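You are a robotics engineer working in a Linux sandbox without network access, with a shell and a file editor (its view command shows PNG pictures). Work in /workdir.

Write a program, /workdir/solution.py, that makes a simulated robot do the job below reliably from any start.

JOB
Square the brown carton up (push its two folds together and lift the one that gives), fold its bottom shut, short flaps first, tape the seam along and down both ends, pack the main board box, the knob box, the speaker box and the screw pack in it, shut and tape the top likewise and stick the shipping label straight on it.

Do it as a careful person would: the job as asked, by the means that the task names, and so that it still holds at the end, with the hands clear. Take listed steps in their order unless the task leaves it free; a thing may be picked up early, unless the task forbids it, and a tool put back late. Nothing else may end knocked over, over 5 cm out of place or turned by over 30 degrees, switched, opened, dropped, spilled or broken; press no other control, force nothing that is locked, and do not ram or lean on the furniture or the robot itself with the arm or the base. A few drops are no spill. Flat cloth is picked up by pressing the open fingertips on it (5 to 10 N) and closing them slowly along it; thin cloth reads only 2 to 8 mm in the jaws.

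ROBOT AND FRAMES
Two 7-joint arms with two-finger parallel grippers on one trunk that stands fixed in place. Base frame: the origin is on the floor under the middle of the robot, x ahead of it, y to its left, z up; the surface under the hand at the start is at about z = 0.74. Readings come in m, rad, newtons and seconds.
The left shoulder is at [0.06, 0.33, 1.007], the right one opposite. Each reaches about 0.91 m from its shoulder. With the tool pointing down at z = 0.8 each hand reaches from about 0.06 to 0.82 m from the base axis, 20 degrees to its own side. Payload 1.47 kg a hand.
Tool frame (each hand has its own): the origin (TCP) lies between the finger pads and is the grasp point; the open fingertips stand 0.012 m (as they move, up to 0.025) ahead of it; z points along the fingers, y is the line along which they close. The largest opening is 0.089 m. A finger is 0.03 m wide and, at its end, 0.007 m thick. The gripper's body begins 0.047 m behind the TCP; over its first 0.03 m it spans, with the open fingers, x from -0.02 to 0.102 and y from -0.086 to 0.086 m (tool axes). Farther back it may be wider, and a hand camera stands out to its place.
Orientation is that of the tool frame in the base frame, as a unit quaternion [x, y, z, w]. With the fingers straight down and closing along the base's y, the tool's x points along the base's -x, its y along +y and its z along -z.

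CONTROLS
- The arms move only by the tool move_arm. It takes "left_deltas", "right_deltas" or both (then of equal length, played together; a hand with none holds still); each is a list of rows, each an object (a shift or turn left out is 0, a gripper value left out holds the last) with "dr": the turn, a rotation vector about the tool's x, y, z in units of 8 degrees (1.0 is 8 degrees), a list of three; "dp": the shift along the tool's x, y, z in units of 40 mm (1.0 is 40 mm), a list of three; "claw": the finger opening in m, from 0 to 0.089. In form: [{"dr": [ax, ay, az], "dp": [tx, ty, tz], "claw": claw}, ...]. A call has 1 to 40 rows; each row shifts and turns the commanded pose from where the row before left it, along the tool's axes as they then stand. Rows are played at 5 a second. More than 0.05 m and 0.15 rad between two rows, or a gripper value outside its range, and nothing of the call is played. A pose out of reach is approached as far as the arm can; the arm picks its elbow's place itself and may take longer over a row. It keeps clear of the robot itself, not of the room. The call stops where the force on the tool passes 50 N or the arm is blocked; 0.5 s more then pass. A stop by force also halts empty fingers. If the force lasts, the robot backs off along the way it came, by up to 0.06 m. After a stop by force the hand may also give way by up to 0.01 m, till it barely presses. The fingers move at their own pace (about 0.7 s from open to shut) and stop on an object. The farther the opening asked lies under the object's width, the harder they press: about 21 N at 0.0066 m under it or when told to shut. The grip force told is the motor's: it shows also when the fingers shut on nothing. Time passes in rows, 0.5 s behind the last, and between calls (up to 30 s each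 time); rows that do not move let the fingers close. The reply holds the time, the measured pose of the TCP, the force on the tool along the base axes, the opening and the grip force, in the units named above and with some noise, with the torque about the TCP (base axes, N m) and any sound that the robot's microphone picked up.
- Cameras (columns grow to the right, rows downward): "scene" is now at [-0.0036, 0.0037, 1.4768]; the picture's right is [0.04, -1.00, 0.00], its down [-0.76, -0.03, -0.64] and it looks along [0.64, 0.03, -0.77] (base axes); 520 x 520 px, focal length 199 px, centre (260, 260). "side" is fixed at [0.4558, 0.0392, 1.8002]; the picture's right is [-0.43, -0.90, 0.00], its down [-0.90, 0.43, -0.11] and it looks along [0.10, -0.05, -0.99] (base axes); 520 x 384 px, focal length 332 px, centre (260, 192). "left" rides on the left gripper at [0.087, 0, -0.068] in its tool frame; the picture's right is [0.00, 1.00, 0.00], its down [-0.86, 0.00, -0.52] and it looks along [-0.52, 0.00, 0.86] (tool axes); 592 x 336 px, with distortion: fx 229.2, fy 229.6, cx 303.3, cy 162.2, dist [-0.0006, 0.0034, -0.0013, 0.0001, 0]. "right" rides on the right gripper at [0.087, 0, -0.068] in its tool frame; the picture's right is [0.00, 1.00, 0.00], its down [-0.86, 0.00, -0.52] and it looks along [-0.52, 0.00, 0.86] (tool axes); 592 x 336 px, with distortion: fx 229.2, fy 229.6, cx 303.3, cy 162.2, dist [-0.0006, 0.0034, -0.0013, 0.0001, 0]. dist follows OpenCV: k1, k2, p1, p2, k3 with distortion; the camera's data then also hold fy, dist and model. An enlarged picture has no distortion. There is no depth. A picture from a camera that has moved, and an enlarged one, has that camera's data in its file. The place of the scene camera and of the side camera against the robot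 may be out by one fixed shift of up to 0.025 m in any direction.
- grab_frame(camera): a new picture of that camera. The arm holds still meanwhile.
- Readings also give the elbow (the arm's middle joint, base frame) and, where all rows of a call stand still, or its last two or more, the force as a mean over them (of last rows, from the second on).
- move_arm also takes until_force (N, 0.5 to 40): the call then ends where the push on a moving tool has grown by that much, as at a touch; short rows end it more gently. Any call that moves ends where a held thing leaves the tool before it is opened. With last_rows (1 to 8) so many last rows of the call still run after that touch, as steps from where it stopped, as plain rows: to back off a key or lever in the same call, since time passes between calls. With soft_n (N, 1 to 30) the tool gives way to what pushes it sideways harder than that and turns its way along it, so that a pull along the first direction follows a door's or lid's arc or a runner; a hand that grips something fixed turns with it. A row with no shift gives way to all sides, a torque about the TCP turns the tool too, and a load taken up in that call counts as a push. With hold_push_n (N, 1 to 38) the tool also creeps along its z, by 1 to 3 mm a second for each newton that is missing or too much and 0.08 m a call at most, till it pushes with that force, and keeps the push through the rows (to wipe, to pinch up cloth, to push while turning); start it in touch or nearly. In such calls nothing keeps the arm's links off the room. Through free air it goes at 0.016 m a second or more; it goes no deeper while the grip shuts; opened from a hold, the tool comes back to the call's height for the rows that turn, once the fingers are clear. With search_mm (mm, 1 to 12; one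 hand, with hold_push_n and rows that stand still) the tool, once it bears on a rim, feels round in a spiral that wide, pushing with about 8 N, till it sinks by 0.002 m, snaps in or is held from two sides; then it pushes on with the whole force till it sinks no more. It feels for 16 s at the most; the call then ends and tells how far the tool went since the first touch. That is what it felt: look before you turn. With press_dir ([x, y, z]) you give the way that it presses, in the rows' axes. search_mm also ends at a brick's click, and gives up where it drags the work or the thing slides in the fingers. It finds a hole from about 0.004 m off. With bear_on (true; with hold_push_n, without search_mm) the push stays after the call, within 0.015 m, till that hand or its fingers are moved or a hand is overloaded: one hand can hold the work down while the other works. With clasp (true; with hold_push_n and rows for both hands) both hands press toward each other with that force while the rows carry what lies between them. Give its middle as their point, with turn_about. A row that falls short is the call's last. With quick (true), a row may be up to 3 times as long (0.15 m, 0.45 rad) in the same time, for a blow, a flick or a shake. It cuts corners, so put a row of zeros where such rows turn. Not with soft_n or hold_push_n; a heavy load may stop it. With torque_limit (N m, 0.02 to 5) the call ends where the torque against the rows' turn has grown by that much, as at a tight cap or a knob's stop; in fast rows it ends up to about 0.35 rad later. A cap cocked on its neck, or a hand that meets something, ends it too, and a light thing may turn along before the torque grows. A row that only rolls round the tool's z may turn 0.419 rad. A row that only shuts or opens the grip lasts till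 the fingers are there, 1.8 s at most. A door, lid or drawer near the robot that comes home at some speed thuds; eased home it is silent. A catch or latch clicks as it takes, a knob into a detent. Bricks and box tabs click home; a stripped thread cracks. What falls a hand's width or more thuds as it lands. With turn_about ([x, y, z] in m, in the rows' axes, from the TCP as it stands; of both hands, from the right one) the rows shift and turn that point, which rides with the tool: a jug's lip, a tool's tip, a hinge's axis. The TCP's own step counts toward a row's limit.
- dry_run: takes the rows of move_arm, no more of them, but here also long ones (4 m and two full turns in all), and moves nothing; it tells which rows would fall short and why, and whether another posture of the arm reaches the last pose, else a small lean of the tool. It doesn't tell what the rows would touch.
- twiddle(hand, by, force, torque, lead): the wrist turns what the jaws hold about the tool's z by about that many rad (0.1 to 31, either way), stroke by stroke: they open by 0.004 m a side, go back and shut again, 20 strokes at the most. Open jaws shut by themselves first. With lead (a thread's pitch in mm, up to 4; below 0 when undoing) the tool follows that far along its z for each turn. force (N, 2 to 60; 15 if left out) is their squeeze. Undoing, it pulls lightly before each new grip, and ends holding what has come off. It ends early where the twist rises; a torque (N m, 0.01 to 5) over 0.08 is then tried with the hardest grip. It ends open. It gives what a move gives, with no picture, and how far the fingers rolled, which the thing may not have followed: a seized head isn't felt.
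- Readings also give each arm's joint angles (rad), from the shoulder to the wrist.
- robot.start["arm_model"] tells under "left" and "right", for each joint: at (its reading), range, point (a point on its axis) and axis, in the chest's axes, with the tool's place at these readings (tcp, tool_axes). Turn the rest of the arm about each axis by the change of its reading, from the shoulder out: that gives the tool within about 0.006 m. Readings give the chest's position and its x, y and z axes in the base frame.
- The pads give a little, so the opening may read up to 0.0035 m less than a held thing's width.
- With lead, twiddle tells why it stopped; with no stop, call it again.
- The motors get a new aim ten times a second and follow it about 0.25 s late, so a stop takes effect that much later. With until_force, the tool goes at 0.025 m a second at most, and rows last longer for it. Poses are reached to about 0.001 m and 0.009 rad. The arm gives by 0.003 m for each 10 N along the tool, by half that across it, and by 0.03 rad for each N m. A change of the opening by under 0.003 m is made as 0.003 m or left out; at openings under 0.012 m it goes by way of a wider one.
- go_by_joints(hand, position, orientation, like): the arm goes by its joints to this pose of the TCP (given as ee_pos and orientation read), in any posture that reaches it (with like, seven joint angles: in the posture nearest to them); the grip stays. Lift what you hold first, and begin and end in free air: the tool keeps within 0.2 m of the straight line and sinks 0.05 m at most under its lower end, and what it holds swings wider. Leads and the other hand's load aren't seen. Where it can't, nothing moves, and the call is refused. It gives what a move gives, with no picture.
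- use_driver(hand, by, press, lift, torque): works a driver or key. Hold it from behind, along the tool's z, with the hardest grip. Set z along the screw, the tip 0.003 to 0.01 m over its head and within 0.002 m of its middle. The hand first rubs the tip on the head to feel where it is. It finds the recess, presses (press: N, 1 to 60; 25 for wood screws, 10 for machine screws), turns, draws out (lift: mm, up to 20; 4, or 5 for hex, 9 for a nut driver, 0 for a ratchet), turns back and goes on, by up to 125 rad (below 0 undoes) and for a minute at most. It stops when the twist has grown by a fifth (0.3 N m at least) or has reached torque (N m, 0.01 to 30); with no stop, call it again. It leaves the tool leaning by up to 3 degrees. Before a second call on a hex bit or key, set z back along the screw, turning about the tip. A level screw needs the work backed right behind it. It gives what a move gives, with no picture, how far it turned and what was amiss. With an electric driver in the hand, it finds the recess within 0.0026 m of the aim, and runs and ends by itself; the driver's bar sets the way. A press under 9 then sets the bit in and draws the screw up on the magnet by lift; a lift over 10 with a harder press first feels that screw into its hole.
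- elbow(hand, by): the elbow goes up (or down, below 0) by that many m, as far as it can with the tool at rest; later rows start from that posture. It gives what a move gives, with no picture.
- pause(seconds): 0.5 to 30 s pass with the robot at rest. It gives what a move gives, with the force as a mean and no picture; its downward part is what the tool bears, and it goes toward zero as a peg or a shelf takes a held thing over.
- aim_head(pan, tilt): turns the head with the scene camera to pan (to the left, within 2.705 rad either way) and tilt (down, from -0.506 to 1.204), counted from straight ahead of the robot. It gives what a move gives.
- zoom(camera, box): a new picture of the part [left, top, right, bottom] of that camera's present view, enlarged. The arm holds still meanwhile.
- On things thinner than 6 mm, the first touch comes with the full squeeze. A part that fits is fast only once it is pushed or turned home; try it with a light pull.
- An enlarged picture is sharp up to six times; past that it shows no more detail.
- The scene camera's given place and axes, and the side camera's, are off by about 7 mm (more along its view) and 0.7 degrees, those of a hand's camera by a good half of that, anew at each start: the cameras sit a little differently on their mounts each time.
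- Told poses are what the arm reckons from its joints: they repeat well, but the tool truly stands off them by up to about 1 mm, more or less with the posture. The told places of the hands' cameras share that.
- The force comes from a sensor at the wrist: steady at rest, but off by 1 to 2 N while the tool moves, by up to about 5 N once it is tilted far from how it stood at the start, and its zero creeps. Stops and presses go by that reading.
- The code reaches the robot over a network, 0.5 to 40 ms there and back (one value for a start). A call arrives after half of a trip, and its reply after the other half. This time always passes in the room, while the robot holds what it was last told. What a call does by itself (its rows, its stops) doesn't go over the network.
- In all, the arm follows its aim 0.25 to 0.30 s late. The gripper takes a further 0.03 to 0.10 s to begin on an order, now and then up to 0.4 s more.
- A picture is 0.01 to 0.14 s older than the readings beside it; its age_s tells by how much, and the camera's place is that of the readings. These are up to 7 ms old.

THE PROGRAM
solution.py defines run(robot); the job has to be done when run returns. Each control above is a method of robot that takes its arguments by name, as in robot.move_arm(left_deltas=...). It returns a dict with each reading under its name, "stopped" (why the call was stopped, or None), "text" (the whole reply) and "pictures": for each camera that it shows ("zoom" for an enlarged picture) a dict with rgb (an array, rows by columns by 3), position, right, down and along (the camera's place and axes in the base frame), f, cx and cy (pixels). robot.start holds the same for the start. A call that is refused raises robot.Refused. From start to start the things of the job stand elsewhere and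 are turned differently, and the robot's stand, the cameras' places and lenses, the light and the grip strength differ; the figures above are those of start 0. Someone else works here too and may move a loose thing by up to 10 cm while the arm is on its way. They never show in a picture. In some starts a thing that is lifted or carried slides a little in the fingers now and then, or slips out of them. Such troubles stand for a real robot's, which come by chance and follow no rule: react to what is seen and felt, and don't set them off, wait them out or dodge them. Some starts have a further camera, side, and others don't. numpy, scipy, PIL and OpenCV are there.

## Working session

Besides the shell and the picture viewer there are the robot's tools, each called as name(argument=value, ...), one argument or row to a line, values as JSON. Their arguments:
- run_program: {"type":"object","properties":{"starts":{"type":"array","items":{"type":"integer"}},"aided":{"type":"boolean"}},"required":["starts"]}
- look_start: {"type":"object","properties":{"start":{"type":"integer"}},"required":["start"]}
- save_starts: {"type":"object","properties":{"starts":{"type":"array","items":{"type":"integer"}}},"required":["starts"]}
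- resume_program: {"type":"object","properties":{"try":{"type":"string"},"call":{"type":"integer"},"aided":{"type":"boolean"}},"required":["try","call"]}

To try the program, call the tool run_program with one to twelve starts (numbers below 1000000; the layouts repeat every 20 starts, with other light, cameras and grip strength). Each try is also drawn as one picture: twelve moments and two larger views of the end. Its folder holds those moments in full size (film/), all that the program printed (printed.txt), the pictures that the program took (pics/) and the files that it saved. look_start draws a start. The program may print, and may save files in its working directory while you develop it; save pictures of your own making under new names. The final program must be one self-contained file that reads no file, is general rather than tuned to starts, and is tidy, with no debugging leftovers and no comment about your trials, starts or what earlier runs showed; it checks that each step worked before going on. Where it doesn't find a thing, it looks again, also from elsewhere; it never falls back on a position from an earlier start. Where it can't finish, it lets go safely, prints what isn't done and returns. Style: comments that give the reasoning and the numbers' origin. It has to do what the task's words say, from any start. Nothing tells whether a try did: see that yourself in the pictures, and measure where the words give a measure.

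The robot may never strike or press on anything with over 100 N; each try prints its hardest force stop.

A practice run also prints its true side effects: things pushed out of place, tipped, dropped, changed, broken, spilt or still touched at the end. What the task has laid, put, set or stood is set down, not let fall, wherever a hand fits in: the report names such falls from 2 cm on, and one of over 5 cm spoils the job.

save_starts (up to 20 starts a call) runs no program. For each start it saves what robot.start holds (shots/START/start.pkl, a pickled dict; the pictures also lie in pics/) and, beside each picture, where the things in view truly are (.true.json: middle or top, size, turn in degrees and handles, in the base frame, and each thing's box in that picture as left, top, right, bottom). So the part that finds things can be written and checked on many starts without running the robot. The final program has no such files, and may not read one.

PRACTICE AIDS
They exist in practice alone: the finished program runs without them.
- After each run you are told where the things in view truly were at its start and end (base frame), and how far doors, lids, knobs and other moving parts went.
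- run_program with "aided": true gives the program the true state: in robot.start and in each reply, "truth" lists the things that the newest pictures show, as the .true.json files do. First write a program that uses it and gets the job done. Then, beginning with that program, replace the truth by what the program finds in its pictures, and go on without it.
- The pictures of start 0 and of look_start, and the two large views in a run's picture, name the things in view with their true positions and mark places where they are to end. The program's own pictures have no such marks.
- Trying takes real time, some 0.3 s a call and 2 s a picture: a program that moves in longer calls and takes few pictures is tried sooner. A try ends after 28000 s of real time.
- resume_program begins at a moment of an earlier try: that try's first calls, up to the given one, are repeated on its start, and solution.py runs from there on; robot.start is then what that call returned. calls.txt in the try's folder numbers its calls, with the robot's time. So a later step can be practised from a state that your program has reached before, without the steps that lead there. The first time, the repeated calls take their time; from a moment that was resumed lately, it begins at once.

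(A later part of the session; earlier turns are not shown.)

run_program(
  starts=[0,3,4,7,9,15,17,19],
  aided=true,
)

```text
start 0: the program ran to its end; ended at 1174 s after 614 calls; force stops 0; side effects: none; picture: runs/048_start0/film.png
truly, at the start (base frame, m): brown carton middle [0.543, -0.144, 0.742], turned -80.0 degrees; main board box middle [0.538, 0.083, 0.753], turned -99.0 degrees; brown carton inside top [0.501, -0.151, 0.833], turned -80.0 degrees; knob box middle [0.495, 0.215, 0.754], turned 154.0 degrees; speaker box middle [0.635, 0.261, 0.755], turned -141.0 degrees; screw pack middle [0.806, -0.064, 0.756], turned -28.0 degrees; shipping label middle [0.742, 0.205, 0.815], turned -94.0 degrees; brown carton left bottom flap middle [0.45, -0.134, 0.749], turned to 0.0 degrees (shut 90.0, open 0.0); brown carton front bottom flap middle [0.45, -0.16, 0.742], turned to 0.0 degrees (shut 90.0, open 0.0); brown carton left wall middle [0.539, -0.119, 0.749], turned to 2.0 degrees (shut 90.0, open 0.0); brown carton back bottom flap middle [0.48, -0.337, 0.752], turned to 0.0 degrees (shut 90.0, open 0.0); brown carton back wall middle [0.573, -0.322, 0.752], turned to 178.0 degrees (shut 90.0, open 0.0); brown carton left top flap middle [0.627, -0.105, 0.749], turned to 0.0 degrees (shut 90.0, open 0.0); brown carton front top flap middle [0.636, -0.129, 0.742], turned to 0.0 degrees (shut 90.0, open 0.0); brown carton back top flap middle [0.665, -0.306, 0.752], turned to 0.0 degrees (shut 90.0, open 0.0); label feeder middle [0.768, 0.203, 0.777], turned -94.0 degrees
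truly, at the end (base frame, m): brown carton middle [0.53, -0.261, 0.79], turned 180.0 degrees; main board box middle [0.584, -0.232, 0.76], turned 92.0 degrees; brown carton inside top [0.53, -0.169, 0.748], turned 180.0 degrees; knob box middle [0.478, -0.237, 0.761], turned 88.0 degrees; speaker box middle [0.566, -0.16, 0.762], turned 89.0 degrees; screw pack middle [0.493, -0.159, 0.764], turned -2.0 degrees; shipping label middle [0.532, -0.133, 0.84], turned -90.0 degrees; brown carton front top flap middle [0.53, -0.215, 0.838], turned to 90.1 degrees (shut 90.0, open 0.0); brown carton right top flap middle [0.459, -0.169, 0.834], turned to 89.9 degrees (shut 90.0, open 0.0); brown carton right wall middle [0.413, -0.169, 0.79], turned to 89.9 degrees (shut 90.0, open 0.0)
truly, parts that move: brown carton left bottom flap turns from 90 (shut) to 0 (open) degrees: 0 at the start, 0 to 107.4 on the way, 89.7 at the end; brown carton front bottom flap turns from 90 (shut) to 0 (open) degrees: 0 at the start, -0.1 to 90.3 on the way, 90 at the end; brown carton left wall turns from 90 (shut) to 0 (open) degrees: 2 at the start, 2 to 135 on the way, 89.9 at the end; brown carton back bottom flap turns from 90 (shut) to 0 (open) degrees: 0 at the start, -1.3 to 90.3 on the way, 90 at the end; brown carton back wall turns from 90 (shut) to 0 (open) degrees: 178 at the start, 45 to 178 on the way, 90.1 at the end; brown carton left top flap turns from 90 (shut) to 0 (open) degrees: 0 at the start, 0 to 110.2 on the way, 89.9 at the end; brown carton front top flap turns from 90 (shut) to 0 (open) degrees: 0 at the start, -1.3 to 90.3 on the way, 90.1 at the end; brown carton back top flap turns from 90 (shut) to 0 (open) degrees: 0 at the start, -1.9 to 90.3 on the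 way, 90.2 at the end

start 3: the program ran to its end; ended at 1094 s after 1363 calls; force stops 0; side effects: sk label is still touched; picture: runs/048_start3/film.png
truly, at the start (base frame, m): brown carton middle [0.512, -0.069, 0.742], turned -86.0 degrees; main board box middle [0.407, 0.149, 0.753], turned -165.0 degrees; brown carton inside top [0.47, -0.072, 0.833], turned -86.0 degrees; knob box middle [0.34, 0.277, 0.754], turned 74.0 degrees; speaker box middle [0.468, 0.273, 0.755], turned 73.0 degrees; screw pack middle [0.397, 0.357, 0.756], turned 126.0 degrees; shipping label middle [0.615, 0.185, 0.815], turned -113.0 degrees; label feeder middle [0.639, 0.174, 0.777], turned -113.0 degrees; brown carton back bottom flap middle [0.432, -0.256, 0.752], turned to 0.0 degrees (shut 90.0, open 0.0); brown carton front bottom flap middle [0.418, -0.076, 0.742], turned to 0.0 degrees (shut 90.0, open 0.0); brown carton left bottom flap middle [0.42, -0.051, 0.749], turned to 0.0 degrees (shut 90.0, open 0.0); brown carton back wall middle [0.526, -0.248, 0.752], turned to 178.0 degrees (shut 90.0, open 0.0); brown carton left wall middle [0.51, -0.044, 0.749], turned to 2.0 degrees (shut 90.0, open 0.0); brown carton left top flap middle [0.6, -0.037, 0.749], turned to 0.0 degrees (shut 90.0, open 0.0); brown carton back top flap middle [0.619, -0.241, 0.752], turned to 0.0 degrees (shut 90.0, open 0.0); brown carton front top flap middle [0.605, -0.062, 0.742], turned to 0.0 degrees (shut 90.0, open 0.0)
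truly, at the end (base frame, m): brown carton middle [0.502, -0.262, 0.79], turned 180.0 degrees; main board box middle [0.551, -0.233, 0.76], turned 90.0 degrees; brown carton inside top [0.502, -0.17, 0.748], turned 180.0 degrees; knob box middle [0.451, -0.237, 0.761], turned 89.0 degrees; speaker box middle [0.538, -0.161, 0.762], turned -91.0 degrees; screw pack middle [0.466, -0.16, 0.764], turned -57.0 degrees; shipping label middle [0.507, 0.233, 1.335], turned -113.0 degrees; blue tape gun middle [0.51, -0.473, 0.769], turned 25.0 degrees; brown carton front top flap middle [0.502, -0.216, 0.838], turned to 90.2 degrees (shut 90.0, open 0.0); brown carton right top flap middle [0.429, -0.169, 0.834], turned to 90.0 degrees (shut 90.0, open 0.0); brown carton right wall middle [0.384, -0.17, 0.79], turned to 88.8 degrees (shut 90.0, open 0.0)
truly, parts that move: brown carton back bottom flap turns from 90 (shut) to 0 (open) degrees: 0 at the start, -0.1 to 90.3 on the way, 90 at the end; brown carton front bottom flap turns from 90 (shut) to 0 (open) degrees: 0 at the start, 0 to 90.3 on the way, 90 at the end; brown carton left bottom flap turns from 90 (shut) to 0 (open) degrees: 0 at the start, 0 to 112.6 on the way, 89.8 at the end; brown carton back wall turns from 90 (shut) to 0 (open) degrees: 178 at the start, 45 to 178 on the way, 91.2 at the end; brown carton left wall turns from 90 (shut) to 0 (open) degrees: 2 at the start, 2 to 135 on the way, 88.8 at the end; brown carton left top flap turns from 90 (shut) to 0 (open) degrees: 0 at the start, 0 to 111.5 on the way, 90 at the end; brown carton back top flap turns from 90 (shut) to 0 (open) degrees: 0 at the start, -1.8 to 90.3 on the way, 90.3 at the end; brown carton front top flap turns from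 90 (shut) to 0 (open) degrees: 0 at the start, -0.1 to 90.3 on the way, 90.2 at the end

start 4: the program ran to its end; ended at 1058 s after 531 calls; force stops 0; side effects: none; picture: runs/048_start4/film.png
truly, at the start (base frame, m): brown carton middle [0.615, -0.1, 0.742], turned -90.0 degrees; main board box middle [0.482, 0.114, 0.753], turned 134.0 degrees; brown carton inside top [0.573, -0.1, 0.833], turned -90.0 degrees; knob box middle [0.518, 0.235, 0.754], turned -75.0 degrees; speaker box middle [0.612, 0.129, 0.755], turned 58.0 degrees; screw pack middle [0.632, 0.28, 0.756], turned 66.0 degrees; shipping label middle [0.735, 0.14, 0.815], turned -90.0 degrees; brown carton back bottom flap middle [0.521, -0.28, 0.752], turned to 0.0 degrees (shut 90.0, open 0.0); brown carton front bottom flap middle [0.521, -0.1, 0.742], turned to 0.0 degrees (shut 90.0, open 0.0); brown carton left bottom flap middle [0.525, -0.075, 0.749], turned to 0.0 degrees (shut 90.0, open 0.0); brown carton back wall middle [0.615, -0.28, 0.752], turned to 178.0 degrees (shut 90.0, open 0.0); brown carton left wall middle [0.615, -0.075, 0.749], turned to 2.0 degrees (shut 90.0, open 0.0); brown carton back top flap middle [0.709, -0.28, 0.752], turned to 0.0 degrees (shut 90.0, open 0.0); brown carton left top flap middle [0.705, -0.075, 0.749], turned to 0.0 degrees (shut 90.0, open 0.0); brown carton front top flap middle [0.709, -0.1, 0.742], turned to 0.0 degrees (shut 90.0, open 0.0); label feeder middle [0.761, 0.14, 0.777], turned -90.0 degrees
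truly, at the end (base frame, m): brown carton middle [0.531, -0.26, 0.79], turned 180.0 degrees; main board box middle [0.582, -0.232, 0.76], turned -90.0 degrees; brown carton inside top [0.531, -0.169, 0.748], turned 180.0 degrees; knob box middle [0.481, -0.237, 0.761], turned -90.0 degrees; speaker box middle [0.567, -0.159, 0.762], turned -90.0 degrees; screw pack middle [0.494, -0.158, 0.764], turned 157.0 degrees; shipping label middle [0.531, -0.13, 0.841], turned -90.0 degrees; brown carton front top flap middle [0.531, -0.215, 0.838], turned to 90.1 degrees (shut 90.0, open 0.0); brown carton right top flap middle [0.458, -0.167, 0.834], turned to 89.9 degrees (shut 90.0, open 0.0); brown carton right wall middle [0.412, -0.168, 0.79], turned to 88.5 degrees (shut 90.0, open 0.0)
truly, parts that move: brown carton back bottom flap turns from 90 (shut) to 0 (open) degrees: 0 at the start, -1.2 to 90.3 on the way, 90 at the end; brown carton front bottom flap turns from 90 (shut) to 0 (open) degrees: 0 at the start, -0.2 to 90.3 on the way, 90 at the end; brown carton left bottom flap turns from 90 (shut) to 0 (open) degrees: 0 at the start, 0 to 110 on the way, 89.7 at the end; brown carton back wall turns from 90 (shut) to 0 (open) degrees: 178 at the start, 45 to 178 on the way, 91.5 at the end; brown carton left wall turns from 90 (shut) to 0 (open) degrees: 2 at the start, 2 to 135 on the way, 88.5 at the end; brown carton back top flap turns from 90 (shut) to 0 (open) degrees: 0 at the start, -1.7 to 90.3 on the way, 90.1 at the end; brown carton left top flap turns from 90 (shut) to 0 (open) degrees: 0 at the start, 0 to 111.4 on the way, 89.9 at the end; brown carton front top flap turns from 90 (shut) to 0 (open) degrees: 0 at the start, -1.3 to 90.3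 on the way, 90.1 at the end

start 7: the program ran to its end; ended at 326 s after 176 calls; force stops 0; side effects: none; picture: runs/048_start7/film.png
truly, at the start (base frame, m): brown carton middle [0.624, -0.137, 0.742], turned -86.0 degrees; main board box middle [0.508, 0.041, 0.753], turned -172.0 degrees; brown carton inside top [0.582, -0.14, 0.833], turned -86.0 degrees; knob box middle [0.533, 0.179, 0.754], turned -113.0 degrees; speaker box middle [0.619, 0.043, 0.755], turned 177.0 degrees; screw pack middle [0.651, 0.241, 0.756], turned -29.0 degrees; shipping label middle [0.7, 0.091, 0.815], turned -92.0 degrees; brown carton back bottom flap middle [0.542, -0.323, 0.752], turned to 0.0 degrees (shut 90.0, open 0.0); brown carton back wall middle [0.636, -0.317, 0.752], turned to 178.0 degrees (shut 90.0, open 0.0); brown carton front bottom flap middle [0.53, -0.144, 0.742], turned to 0.0 degrees (shut 90.0, open 0.0); brown carton left bottom flap middle [0.532, -0.118, 0.749], turned to 0.0 degrees (shut 90.0, open 0.0); brown carton left wall middle [0.622, -0.112, 0.749], turned to 2.0 degrees (shut 90.0, open 0.0); brown carton back top flap middle [0.729, -0.31, 0.752], turned to 0.0 degrees (shut 90.0, open 0.0); brown carton front top flap middle [0.717, -0.131, 0.742], turned to 0.0 degrees (shut 90.0, open 0.0); brown carton left top flap middle [0.712, -0.106, 0.749], turned to 0.0 degrees (shut 90.0, open 0.0); label feeder middle [0.726, 0.09, 0.777], turned -92.0 degrees
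truly, at the end (base frame, m): brown carton middle [0.528, -0.297, 0.879], turned 0.0 degrees; main board box middle [0.508, 0.041, 0.753], turned -172.0 degrees; brown carton inside top [0.528, -0.205, 0.921], turned 0.0 degrees; knob box middle [0.533, 0.179, 0.754], turned -113.0 degrees; speaker box middle [0.461, 0.259, 0.755], turned -180.0 degrees; screw pack middle [0.651, 0.241, 0.756], turned -29.0 degrees; shipping label middle [0.7, 0.091, 0.815], turned -92.0 degrees; brown carton front bottom flap middle [0.528, -0.261, 0.955], turned to 52.1 degrees (shut 90.0, open 0.0); brown carton left bottom flap middle [0.458, -0.205, 0.925], turned to 88.2 degrees (shut 90.0, open 0.0); brown carton left wall middle [0.413, -0.205, 0.879], turned to 89.2 degrees (shut 90.0, open 0.0); brown carton back bottom flap middle [0.531, -0.149, 0.955], turned to 52.8 degrees (shut 90.0, open 0.0); brown carton front top flap middle [0.528, -0.296, 0.785], turned to 0.6 degrees (shut 90.0, open 0.0); brown carton right bottom flap middle [0.601, -0.204, 0.925], turned to 88.2 degrees (shut 90.0, open 0.0); brown carton left top flap middle [0.413, -0.205, 0.789], turned to 0.3 degrees (shut 90.0, open 0.0)
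truly, parts that move: brown carton back bottom flap turns from 90 (shut) to 0 (open) degrees: 0 at the start, -1.3 to 90.3 on the way, 52.8 at the end; brown carton back wall turns from 90 (shut) to 0 (open) degrees: 178 at the start, 45 to 178 on the way, 90.8 at the end; brown carton front bottom flap turns from 90 (shut) to 0 (open) degrees: 0 at the start, 0 to 90.3 on the way, 52.1 at the end; brown carton left bottom flap turns from 90 (shut) to 0 (open) degrees: 0 at the start, 0 to 111.5 on the way, 88.2 at the end; brown carton left wall turns from 90 (shut) to 0 (open) degrees: 2 at the start, 2 to 135 on the way, 89.2 at the end; brown carton back top flap turns from 90 (shut) to 0 (open) degrees: 0 at the start, -1.4 to 1 on the way, 0.9 at the end; brown carton front top flap turns from 90 (shut) to 0 (open) degrees: 0 at the start, -1.2 to 2 on the way, 0.6 at the end; brown carton left top flap turns from 90 (shut) to 0 (open) degrees: 0 at the start, 0 to 0.4 on the way, 0.3 at the end

start 9: the program ran to its end; ended at 431 s after 239 calls; force stops 0; side effects: none; picture: runs/048_start9/film.png
truly, at the start (base frame, m): brown carton middle [0.461, -0.155, 0.742], turned -74.0 degrees; main board box middle [0.414, 0.068, 0.753], turned -162.0 degrees; brown carton inside top [0.42, -0.167, 0.833], turned -74.0 degrees; knob box middle [0.395, 0.207, 0.754], turned 44.0 degrees; speaker box middle [0.507, 0.119, 0.755], turned 10.0 degrees; screw pack middle [0.62, 0.224, 0.756], turned 134.0 degrees; shipping label middle [0.644, 0.073, 0.815], turned -115.0 degrees; brown carton left bottom flap middle [0.367, -0.156, 0.749], turned to 0.0 degrees (shut 90.0, open 0.0); brown carton front bottom flap middle [0.371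, -0.181, 0.742], turned to 0.0 degrees (shut 90.0, open 0.0); brown carton left wall middle [0.454, -0.131, 0.749], turned to 2.0 degrees (shut 90.0, open 0.0); brown carton back bottom flap middle [0.42, -0.354, 0.752], turned to 0.0 degrees (shut 90.0, open 0.0); brown carton back wall middle [0.511, -0.328, 0.752], turned to 178.0 degrees (shut 90.0, open 0.0); brown carton left top flap middle [0.54, -0.106, 0.749], turned to 0.0 degrees (shut 90.0, open 0.0); label feeder middle [0.668, 0.062, 0.777], turned -115.0 degrees; brown carton front top flap middle [0.551, -0.129, 0.742], turned to 0.0 degrees (shut 90.0, open 0.0); brown carton back top flap middle [0.601, -0.302, 0.752], turned to 0.0 degrees (shut 90.0, open 0.0)
truly, at the end (base frame, m): brown carton middle [0.508, -0.214, 0.879], turned -9.0 degrees; main board box middle [0.414, 0.068, 0.753], turned -162.0 degrees; brown carton inside top [0.523, -0.124, 0.921], turned -9.0 degrees; knob box middle [0.395, 0.207, 0.754], turned 44.0 degrees; speaker box middle [0.507, 0.119, 0.755], turned 10.0 degrees; screw pack middle [0.62, 0.224, 0.756], turned 134.0 degrees; shipping label middle [0.644, 0.073, 0.815], turned -115.0 degrees; brown carton front bottom flap middle [0.514, -0.179, 0.955], turned to 52.5 degrees (shut 90.0, open 0.0); brown carton left bottom flap middle [0.452, -0.112, 0.925], turned to 87.6 degrees (shut 90.0, open 0.0); brown carton front top flap middle [0.508, -0.214, 0.785], turned to 0.1 degrees (shut 90.0, open 0.0); brown carton left wall middle [0.407, -0.105, 0.879], turned to 89.9 degrees (shut 90.0, open 0.0)
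truly, parts that move: brown carton left bottom flap turns from 90 (shut) to 0 (open) degrees: 0 at the start, 0 to 111.6 on the way, 87.6 at the end; brown carton front bottom flap turns from 90 (shut) to 0 (open) degrees: 0 at the start, 0 to 90.3 on the way, 52.5 at the end; brown carton left wall turns from 90 (shut) to 0 (open) degrees: 2 at the start, 2 to 135 on the way, 89.9 at the end; brown carton back bottom flap turns from 90 (shut) to 0 (open) degrees: 0 at the start, 0 to 90.3 on the way, 52.6 at the end; brown carton back wall turns from 90 (shut) to 0 (open) degrees: 178 at the start, 45 to 178 on the way, 90.1 at the end; brown carton left top flap turns from 90 (shut) to 0 (open) degrees: 0 at the start, 0 to 0 on the way, -0 at the end; brown carton front top flap turns from 90 (shut) to 0 (open) degrees: 0 at the start, -0.4 to 3 on the way, 0.1 at the end; brown carton back top flap turns from 90 (shut) to 0 (open) degrees: 0 at the start, -1.6 to 1.5 on the way, 1 at the end

start 15: the program ran to its end; ended at 288 s after 165 calls; force stops 0; side effects: none; picture: runs/048_start15/film.png
truly, at the start (base frame, m): brown carton middle [0.336, -0.066, 0.742], turned -90.0 degrees; main board box middle [0.3, 0.107, 0.753], turned -89.0 degrees; brown carton inside top [0.294, -0.067, 0.833], turned -90.0 degrees; knob box middle [0.306, 0.235, 0.754], turned -64.0 degrees; speaker box middle [0.509, 0.259, 0.755], turned 135.0 degrees; screw pack middle [0.441, 0.155, 0.756], turned -120.0 degrees; shipping label middle [0.594, 0.109, 0.815], turned -65.0 degrees; brown carton back top flap middle [0.43, -0.246, 0.752], turned to 0.0 degrees (shut 90.0, open 0.0); brown carton front top flap middle [0.43, -0.066, 0.742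], turned to 0.0 degrees (shut 90.0, open 0.0); brown carton left top flap middle [0.426, -0.041, 0.749], turned to 0.0 degrees (shut 90.0, open 0.0); brown carton back wall middle [0.336, -0.246, 0.752], turned to 178.0 degrees (shut 90.0, open 0.0); label feeder middle [0.618, 0.12, 0.777], turned -65.0 degrees; brown carton left wall middle [0.336, -0.041, 0.749], turned to 2.0 degrees (shut 90.0, open 0.0); brown carton back bottom flap middle [0.242, -0.246, 0.752], turned to 0.0 degrees (shut 90.0, open 0.0); brown carton left bottom flap middle [0.246, -0.041, 0.749], turned to 0.0 degrees (shut 90.0, open 0.0); brown carton front bottom flap middle [0.242, -0.067, 0.742], turned to 0.0 degrees (shut 90.0, open 0.0)
truly, at the end (base frame, m): brown carton middle [0.306, -0.168, 0.742], turned -90.0 degrees; main board box middle [0.44, 0.278, 0.753], turned 1.0 degrees; brown carton inside top [0.264, -0.168, 0.834], turned -90.0 degrees; knob box middle [0.306, 0.235, 0.754], turned -64.0 degrees; speaker box middle [0.509, 0.259, 0.755], turned 135.0 degrees; screw pack middle [0.441, 0.155, 0.756], turned -120.0 degrees; shipping label middle [0.594, 0.109, 0.815], turned -65.0 degrees; brown carton back top flap middle [0.4, -0.294, 0.875], turned to 0.2 degrees (shut 90.0, open 0.0); brown carton back wall middle [0.306, -0.293, 0.875], turned to 134.0 degrees (shut 90.0, open 0.0); brown carton right top flap middle [0.396, -0.347, 0.807], turned to 0.0 degrees (shut 90.0, open 0.0); brown carton right wall middle [0.306, -0.347, 0.807], turned to 46.0 degrees (shut 90.0, open 0.0); brown carton back bottom flap middle [0.212, -0.293, 0.875], turned to 0.3 degrees (shut 90.0, open 0.0); brown carton right bottom flap middle [0.216, -0.347, 0.807], turned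 to 0.0 degrees (shut 90.0, open 0.0); blue tape gun middle [0.466, -0.527, 0.769], turned 4.0 degrees
truly, parts that move: brown carton back top flap turns from 90 (shut) to 0 (open) degrees: 0 at the start, 0 to 0.2 on the way, 0.2 at the end; brown carton front top flap turns from 90 (shut) to 0 (open) degrees: 0 at the start, 0 to 1 on the way, 1 at the end; brown carton left top flap turns from 90 (shut) to 0 (open) degrees: 0 at the start, 0 to 0.1 on the way, 0.1 at the end; brown carton back wall turns from 90 (shut) to 0 (open) degrees: 178 at the start, 45 to 178 on the way, 134 at the end; brown carton left wall turns from 90 (shut) to 0 (open) degrees: 2 at the start, 2 to 135 on the way, 46 at the end; brown carton back bottom flap turns from 90 (shut) to 0 (open) degrees: 0 at the start, 0 to 0.3 on the way, 0.3 at the end; brown carton left bottom flap turns from 90 (shut) to 0 (open) degrees: 0 at the start, 0 to 0 on the way, 0 at the end; brown carton front bottom flap turns from 90 (shut) to 0 (open) degrees: 0 at the start, -0.2 to 0 on the way, -0.1 at the end

start 17: the program ran to its end; ended at 1084 s after 549 calls; force stops 0; side effects: none; picture: runs/048_start17/film.png
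truly, at the start (base frame, m): main board box middle [0.491, -0.037, 0.753], turned 79.0 degrees; brown carton inside top [0.523, -0.2, 0.833], turned -90.0 degrees; knob box middle [0.451, 0.16, 0.754], turned -43.0 degrees; speaker box middle [0.681, 0.157, 0.755], turned 16.0 degrees; screw pack middle [0.611, 0.179, 0.756], turned -7.0 degrees; shipping label middle [0.685, 0.04, 0.815], turned -90.0 degrees; pad board middle [0.64, 0.745, 0.747], turned -90.0 degrees; brown carton left bottom flap middle [0.475, -0.175, 0.749], turned to 0.0 degrees (shut 90.0, open 0.0); brown carton front bottom flap middle [0.471, -0.2, 0.742], turned to 0.0 degrees (shut 90.0, open 0.0); brown carton back bottom flap middle [0.471, -0.38, 0.752], turned to 0.0 degrees (shut 90.0, open 0.0); end bar middle [0.67, 0.817, 0.763], turned -90.0 degrees; brown carton left wall middle [0.565, -0.175, 0.749], turned to 2.0 degrees (shut 90.0, open 0.0); brown carton back wall middle [0.565, -0.38, 0.752], turned to 178.0 degrees (shut 90.0, open 0.0); brown carton left top flap middle [0.655, -0.175, 0.749], turned to 0.0 degrees (shut 90.0, open 0.0); brown carton front top flap middle [0.659, -0.2, 0.742], turned to 0.0 degrees (shut 90.0, open 0.0); brown carton back top flap middle [0.659, -0.38, 0.752], turned to 0.0 degrees (shut 90.0, open 0.0)
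truly, at the end (base frame, m): brown carton middle [0.5, -0.261, 0.79], turned 179.0 degrees; main board box middle [0.55, -0.176, 0.76], turned -90.0 degrees; brown carton inside top [0.501, -0.169, 0.748], turned 179.0 degrees; knob box middle [0.446, -0.235, 0.761], turned -93.0 degrees; speaker box middle [0.535, -0.158, 0.788], turned 89.0 degrees; screw pack middle [0.462, -0.156, 0.764], turned 16.0 degrees; shipping label middle [0.501, -0.133, 0.841], turned -93.0 degrees; brown carton front top flap middle [0.501, -0.215, 0.838], turned to 90.1 degrees (shut 90.0, open 0.0); brown carton right top flap middle [0.429, -0.167, 0.834], turned to 89.9 degrees (shut 90.0, open 0.0); blue tape gun middle [0.591, -0.627, 0.769], turned 10.0 degrees; brown carton right wall middle [0.383, -0.167, 0.79], turned to 89.0 degrees (shut 90.0, open 0.0)
truly, parts that move: brown carton left bottom flap turns from 90 (shut) to 0 (open) degrees: 0 at the start, 0 to 111.3 on the way, 89.7 at the end; brown carton front bottom flap turns from 90 (shut) to 0 (open) degrees: 0 at the start, -0.1 to 90.3 on the way, 90 at the end; brown carton back bottom flap turns from 90 (shut) to 0 (open) degrees: 0 at the start, -0.1 to 90.3 on the way, 90 at the end; brown carton left wall turns from 90 (shut) to 0 (open) degrees: 2 at the start, 2 to 135 on the way, 89 at the end; brown carton back wall turns from 90 (shut) to 0 (open) degrees: 178 at the start, 45 to 178 on the way, 91 at the end; brown carton left top flap turns from 90 (shut) to 0 (open) degrees: 0 at the start, 0 to 109.1 on the way, 89.9 at the end; brown carton front top flap turns from 90 (shut) to 0 (open) degrees: 0 at the start, 0 to 90.3 on the way, 90.1 at the end; brown carton back top flap turns from 90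 (shut) to 0 (open) degrees: 0 at the start, -2.3 to 90.3 on the way, 90.1 at the end

start 19: the program ran to its end; ended at 1128 s after 582 calls; force stops 0; side effects: none; picture: runs/048_start19/film.png
truly, at the start (base frame, m): brown carton middle [0.503, 0.001, 0.742], turned -67.0 degrees; main board box middle [0.675, 0.331, 0.753], turned -40.0 degrees; brown carton inside top [0.464, -0.015, 0.833], turned -67.0 degrees; knob box middle [0.379, 0.342, 0.754], turned -36.0 degrees; speaker box middle [0.49, 0.343, 0.755], turned 53.0 degrees; screw pack middle [0.434, 0.219, 0.756], turned -106.0 degrees; shipping label middle [0.694, 0.147, 0.815], turned -89.0 degrees; brown carton left bottom flap middle [0.41, -0.011, 0.749], turned to 0.0 degrees (shut 90.0, open 0.0); brown carton front bottom flap middle [0.416, -0.035, 0.742], turned to 0.0 degrees (shut 90.0, open 0.0); brown carton left wall middle [0.493, 0.024, 0.749], turned to 2.0 degrees (shut 90.0, open 0.0); brown carton back bottom flap middle [0.485, -0.201, 0.752], turned to 0.0 degrees (shut 90.0, open 0.0); brown carton left top flap middle [0.576, 0.059, 0.749], turned to 0.0 degrees (shut 90.0, open 0.0); brown carton front top flap middle [0.589, 0.037, 0.742], turned to 0.0 degrees (shut 90.0, open 0.0); brown carton back wall middle [0.572, -0.165, 0.752], turned to 178.0 degrees (shut 90.0, open 0.0); brown carton back top flap middle [0.659, -0.129, 0.752], turned to 0.0 degrees (shut 90.0, open 0.0); label feeder middle [0.72, 0.147, 0.777], turned -89.0 degrees
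truly, at the end (base frame, m): brown carton middle [0.496, -0.262, 0.79], turned 180.0 degrees; main board box middle [0.551, -0.231, 0.76], turned 93.0 degrees; brown carton inside top [0.496, -0.17, 0.748], turned 180.0 degrees; knob box middle [0.444, -0.237, 0.761], turned -94.0 degrees; speaker box middle [0.532, -0.159, 0.762], turned -89.0 degrees; screw pack middle [0.461, -0.158, 0.764], turned -161.0 degrees; shipping label middle [0.496, -0.133, 0.84], turned -89.0 degrees; brown carton front top flap middle [0.496, -0.216, 0.838], turned to 90.1 degrees (shut 90.0, open 0.0); brown carton right top flap middle [0.424, -0.17, 0.834], turned to 89.9 degrees (shut 90.0, open 0.0); blue tape gun middle [0.572, -0.39, 0.769], turned 0.0 degrees; brown carton right wall middle [0.379, -0.17, 0.79], turned to 89.4 degrees (shut 90.0, open 0.0)
truly, parts that move: brown carton left bottom flap turns from 90 (shut) to 0 (open) degrees: 0 at the start, 0 to 112.3 on the way, 89.7 at the end; brown carton front bottom flap turns from 90 (shut) to 0 (open) degrees: 0 at the start, -0.1 to 90.3 on the way, 90 at the end; brown carton left wall turns from 90 (shut) to 0 (open) degrees: 2 at the start, 2 to 135 on the way, 89.4 at the end; brown carton back bottom flap turns from 90 (shut) to 0 (open) degrees: 0 at the start, 0 to 90.3 on the way, 90 at the end; brown carton left top flap turns from 90 (shut) to 0 (open) degrees: 0 at the start, 0 to 112.3 on the way, 89.9 at the end; brown carton front top flap turns from 90 (shut) to 0 (open) degrees: 0 at the start, -0.1 to 90.3 on the way, 90.1 at the end; brown carton back wall turns from 90 (shut) to 0 (open) degrees: 178 at the start, 45 to 178 on the way, 90.6 at the end; brown carton back top flap turns from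 90 (shut) to 0 (open) degrees: 0 at the start, -1.8 to 90.3 on the way, 90.2 at the end
```

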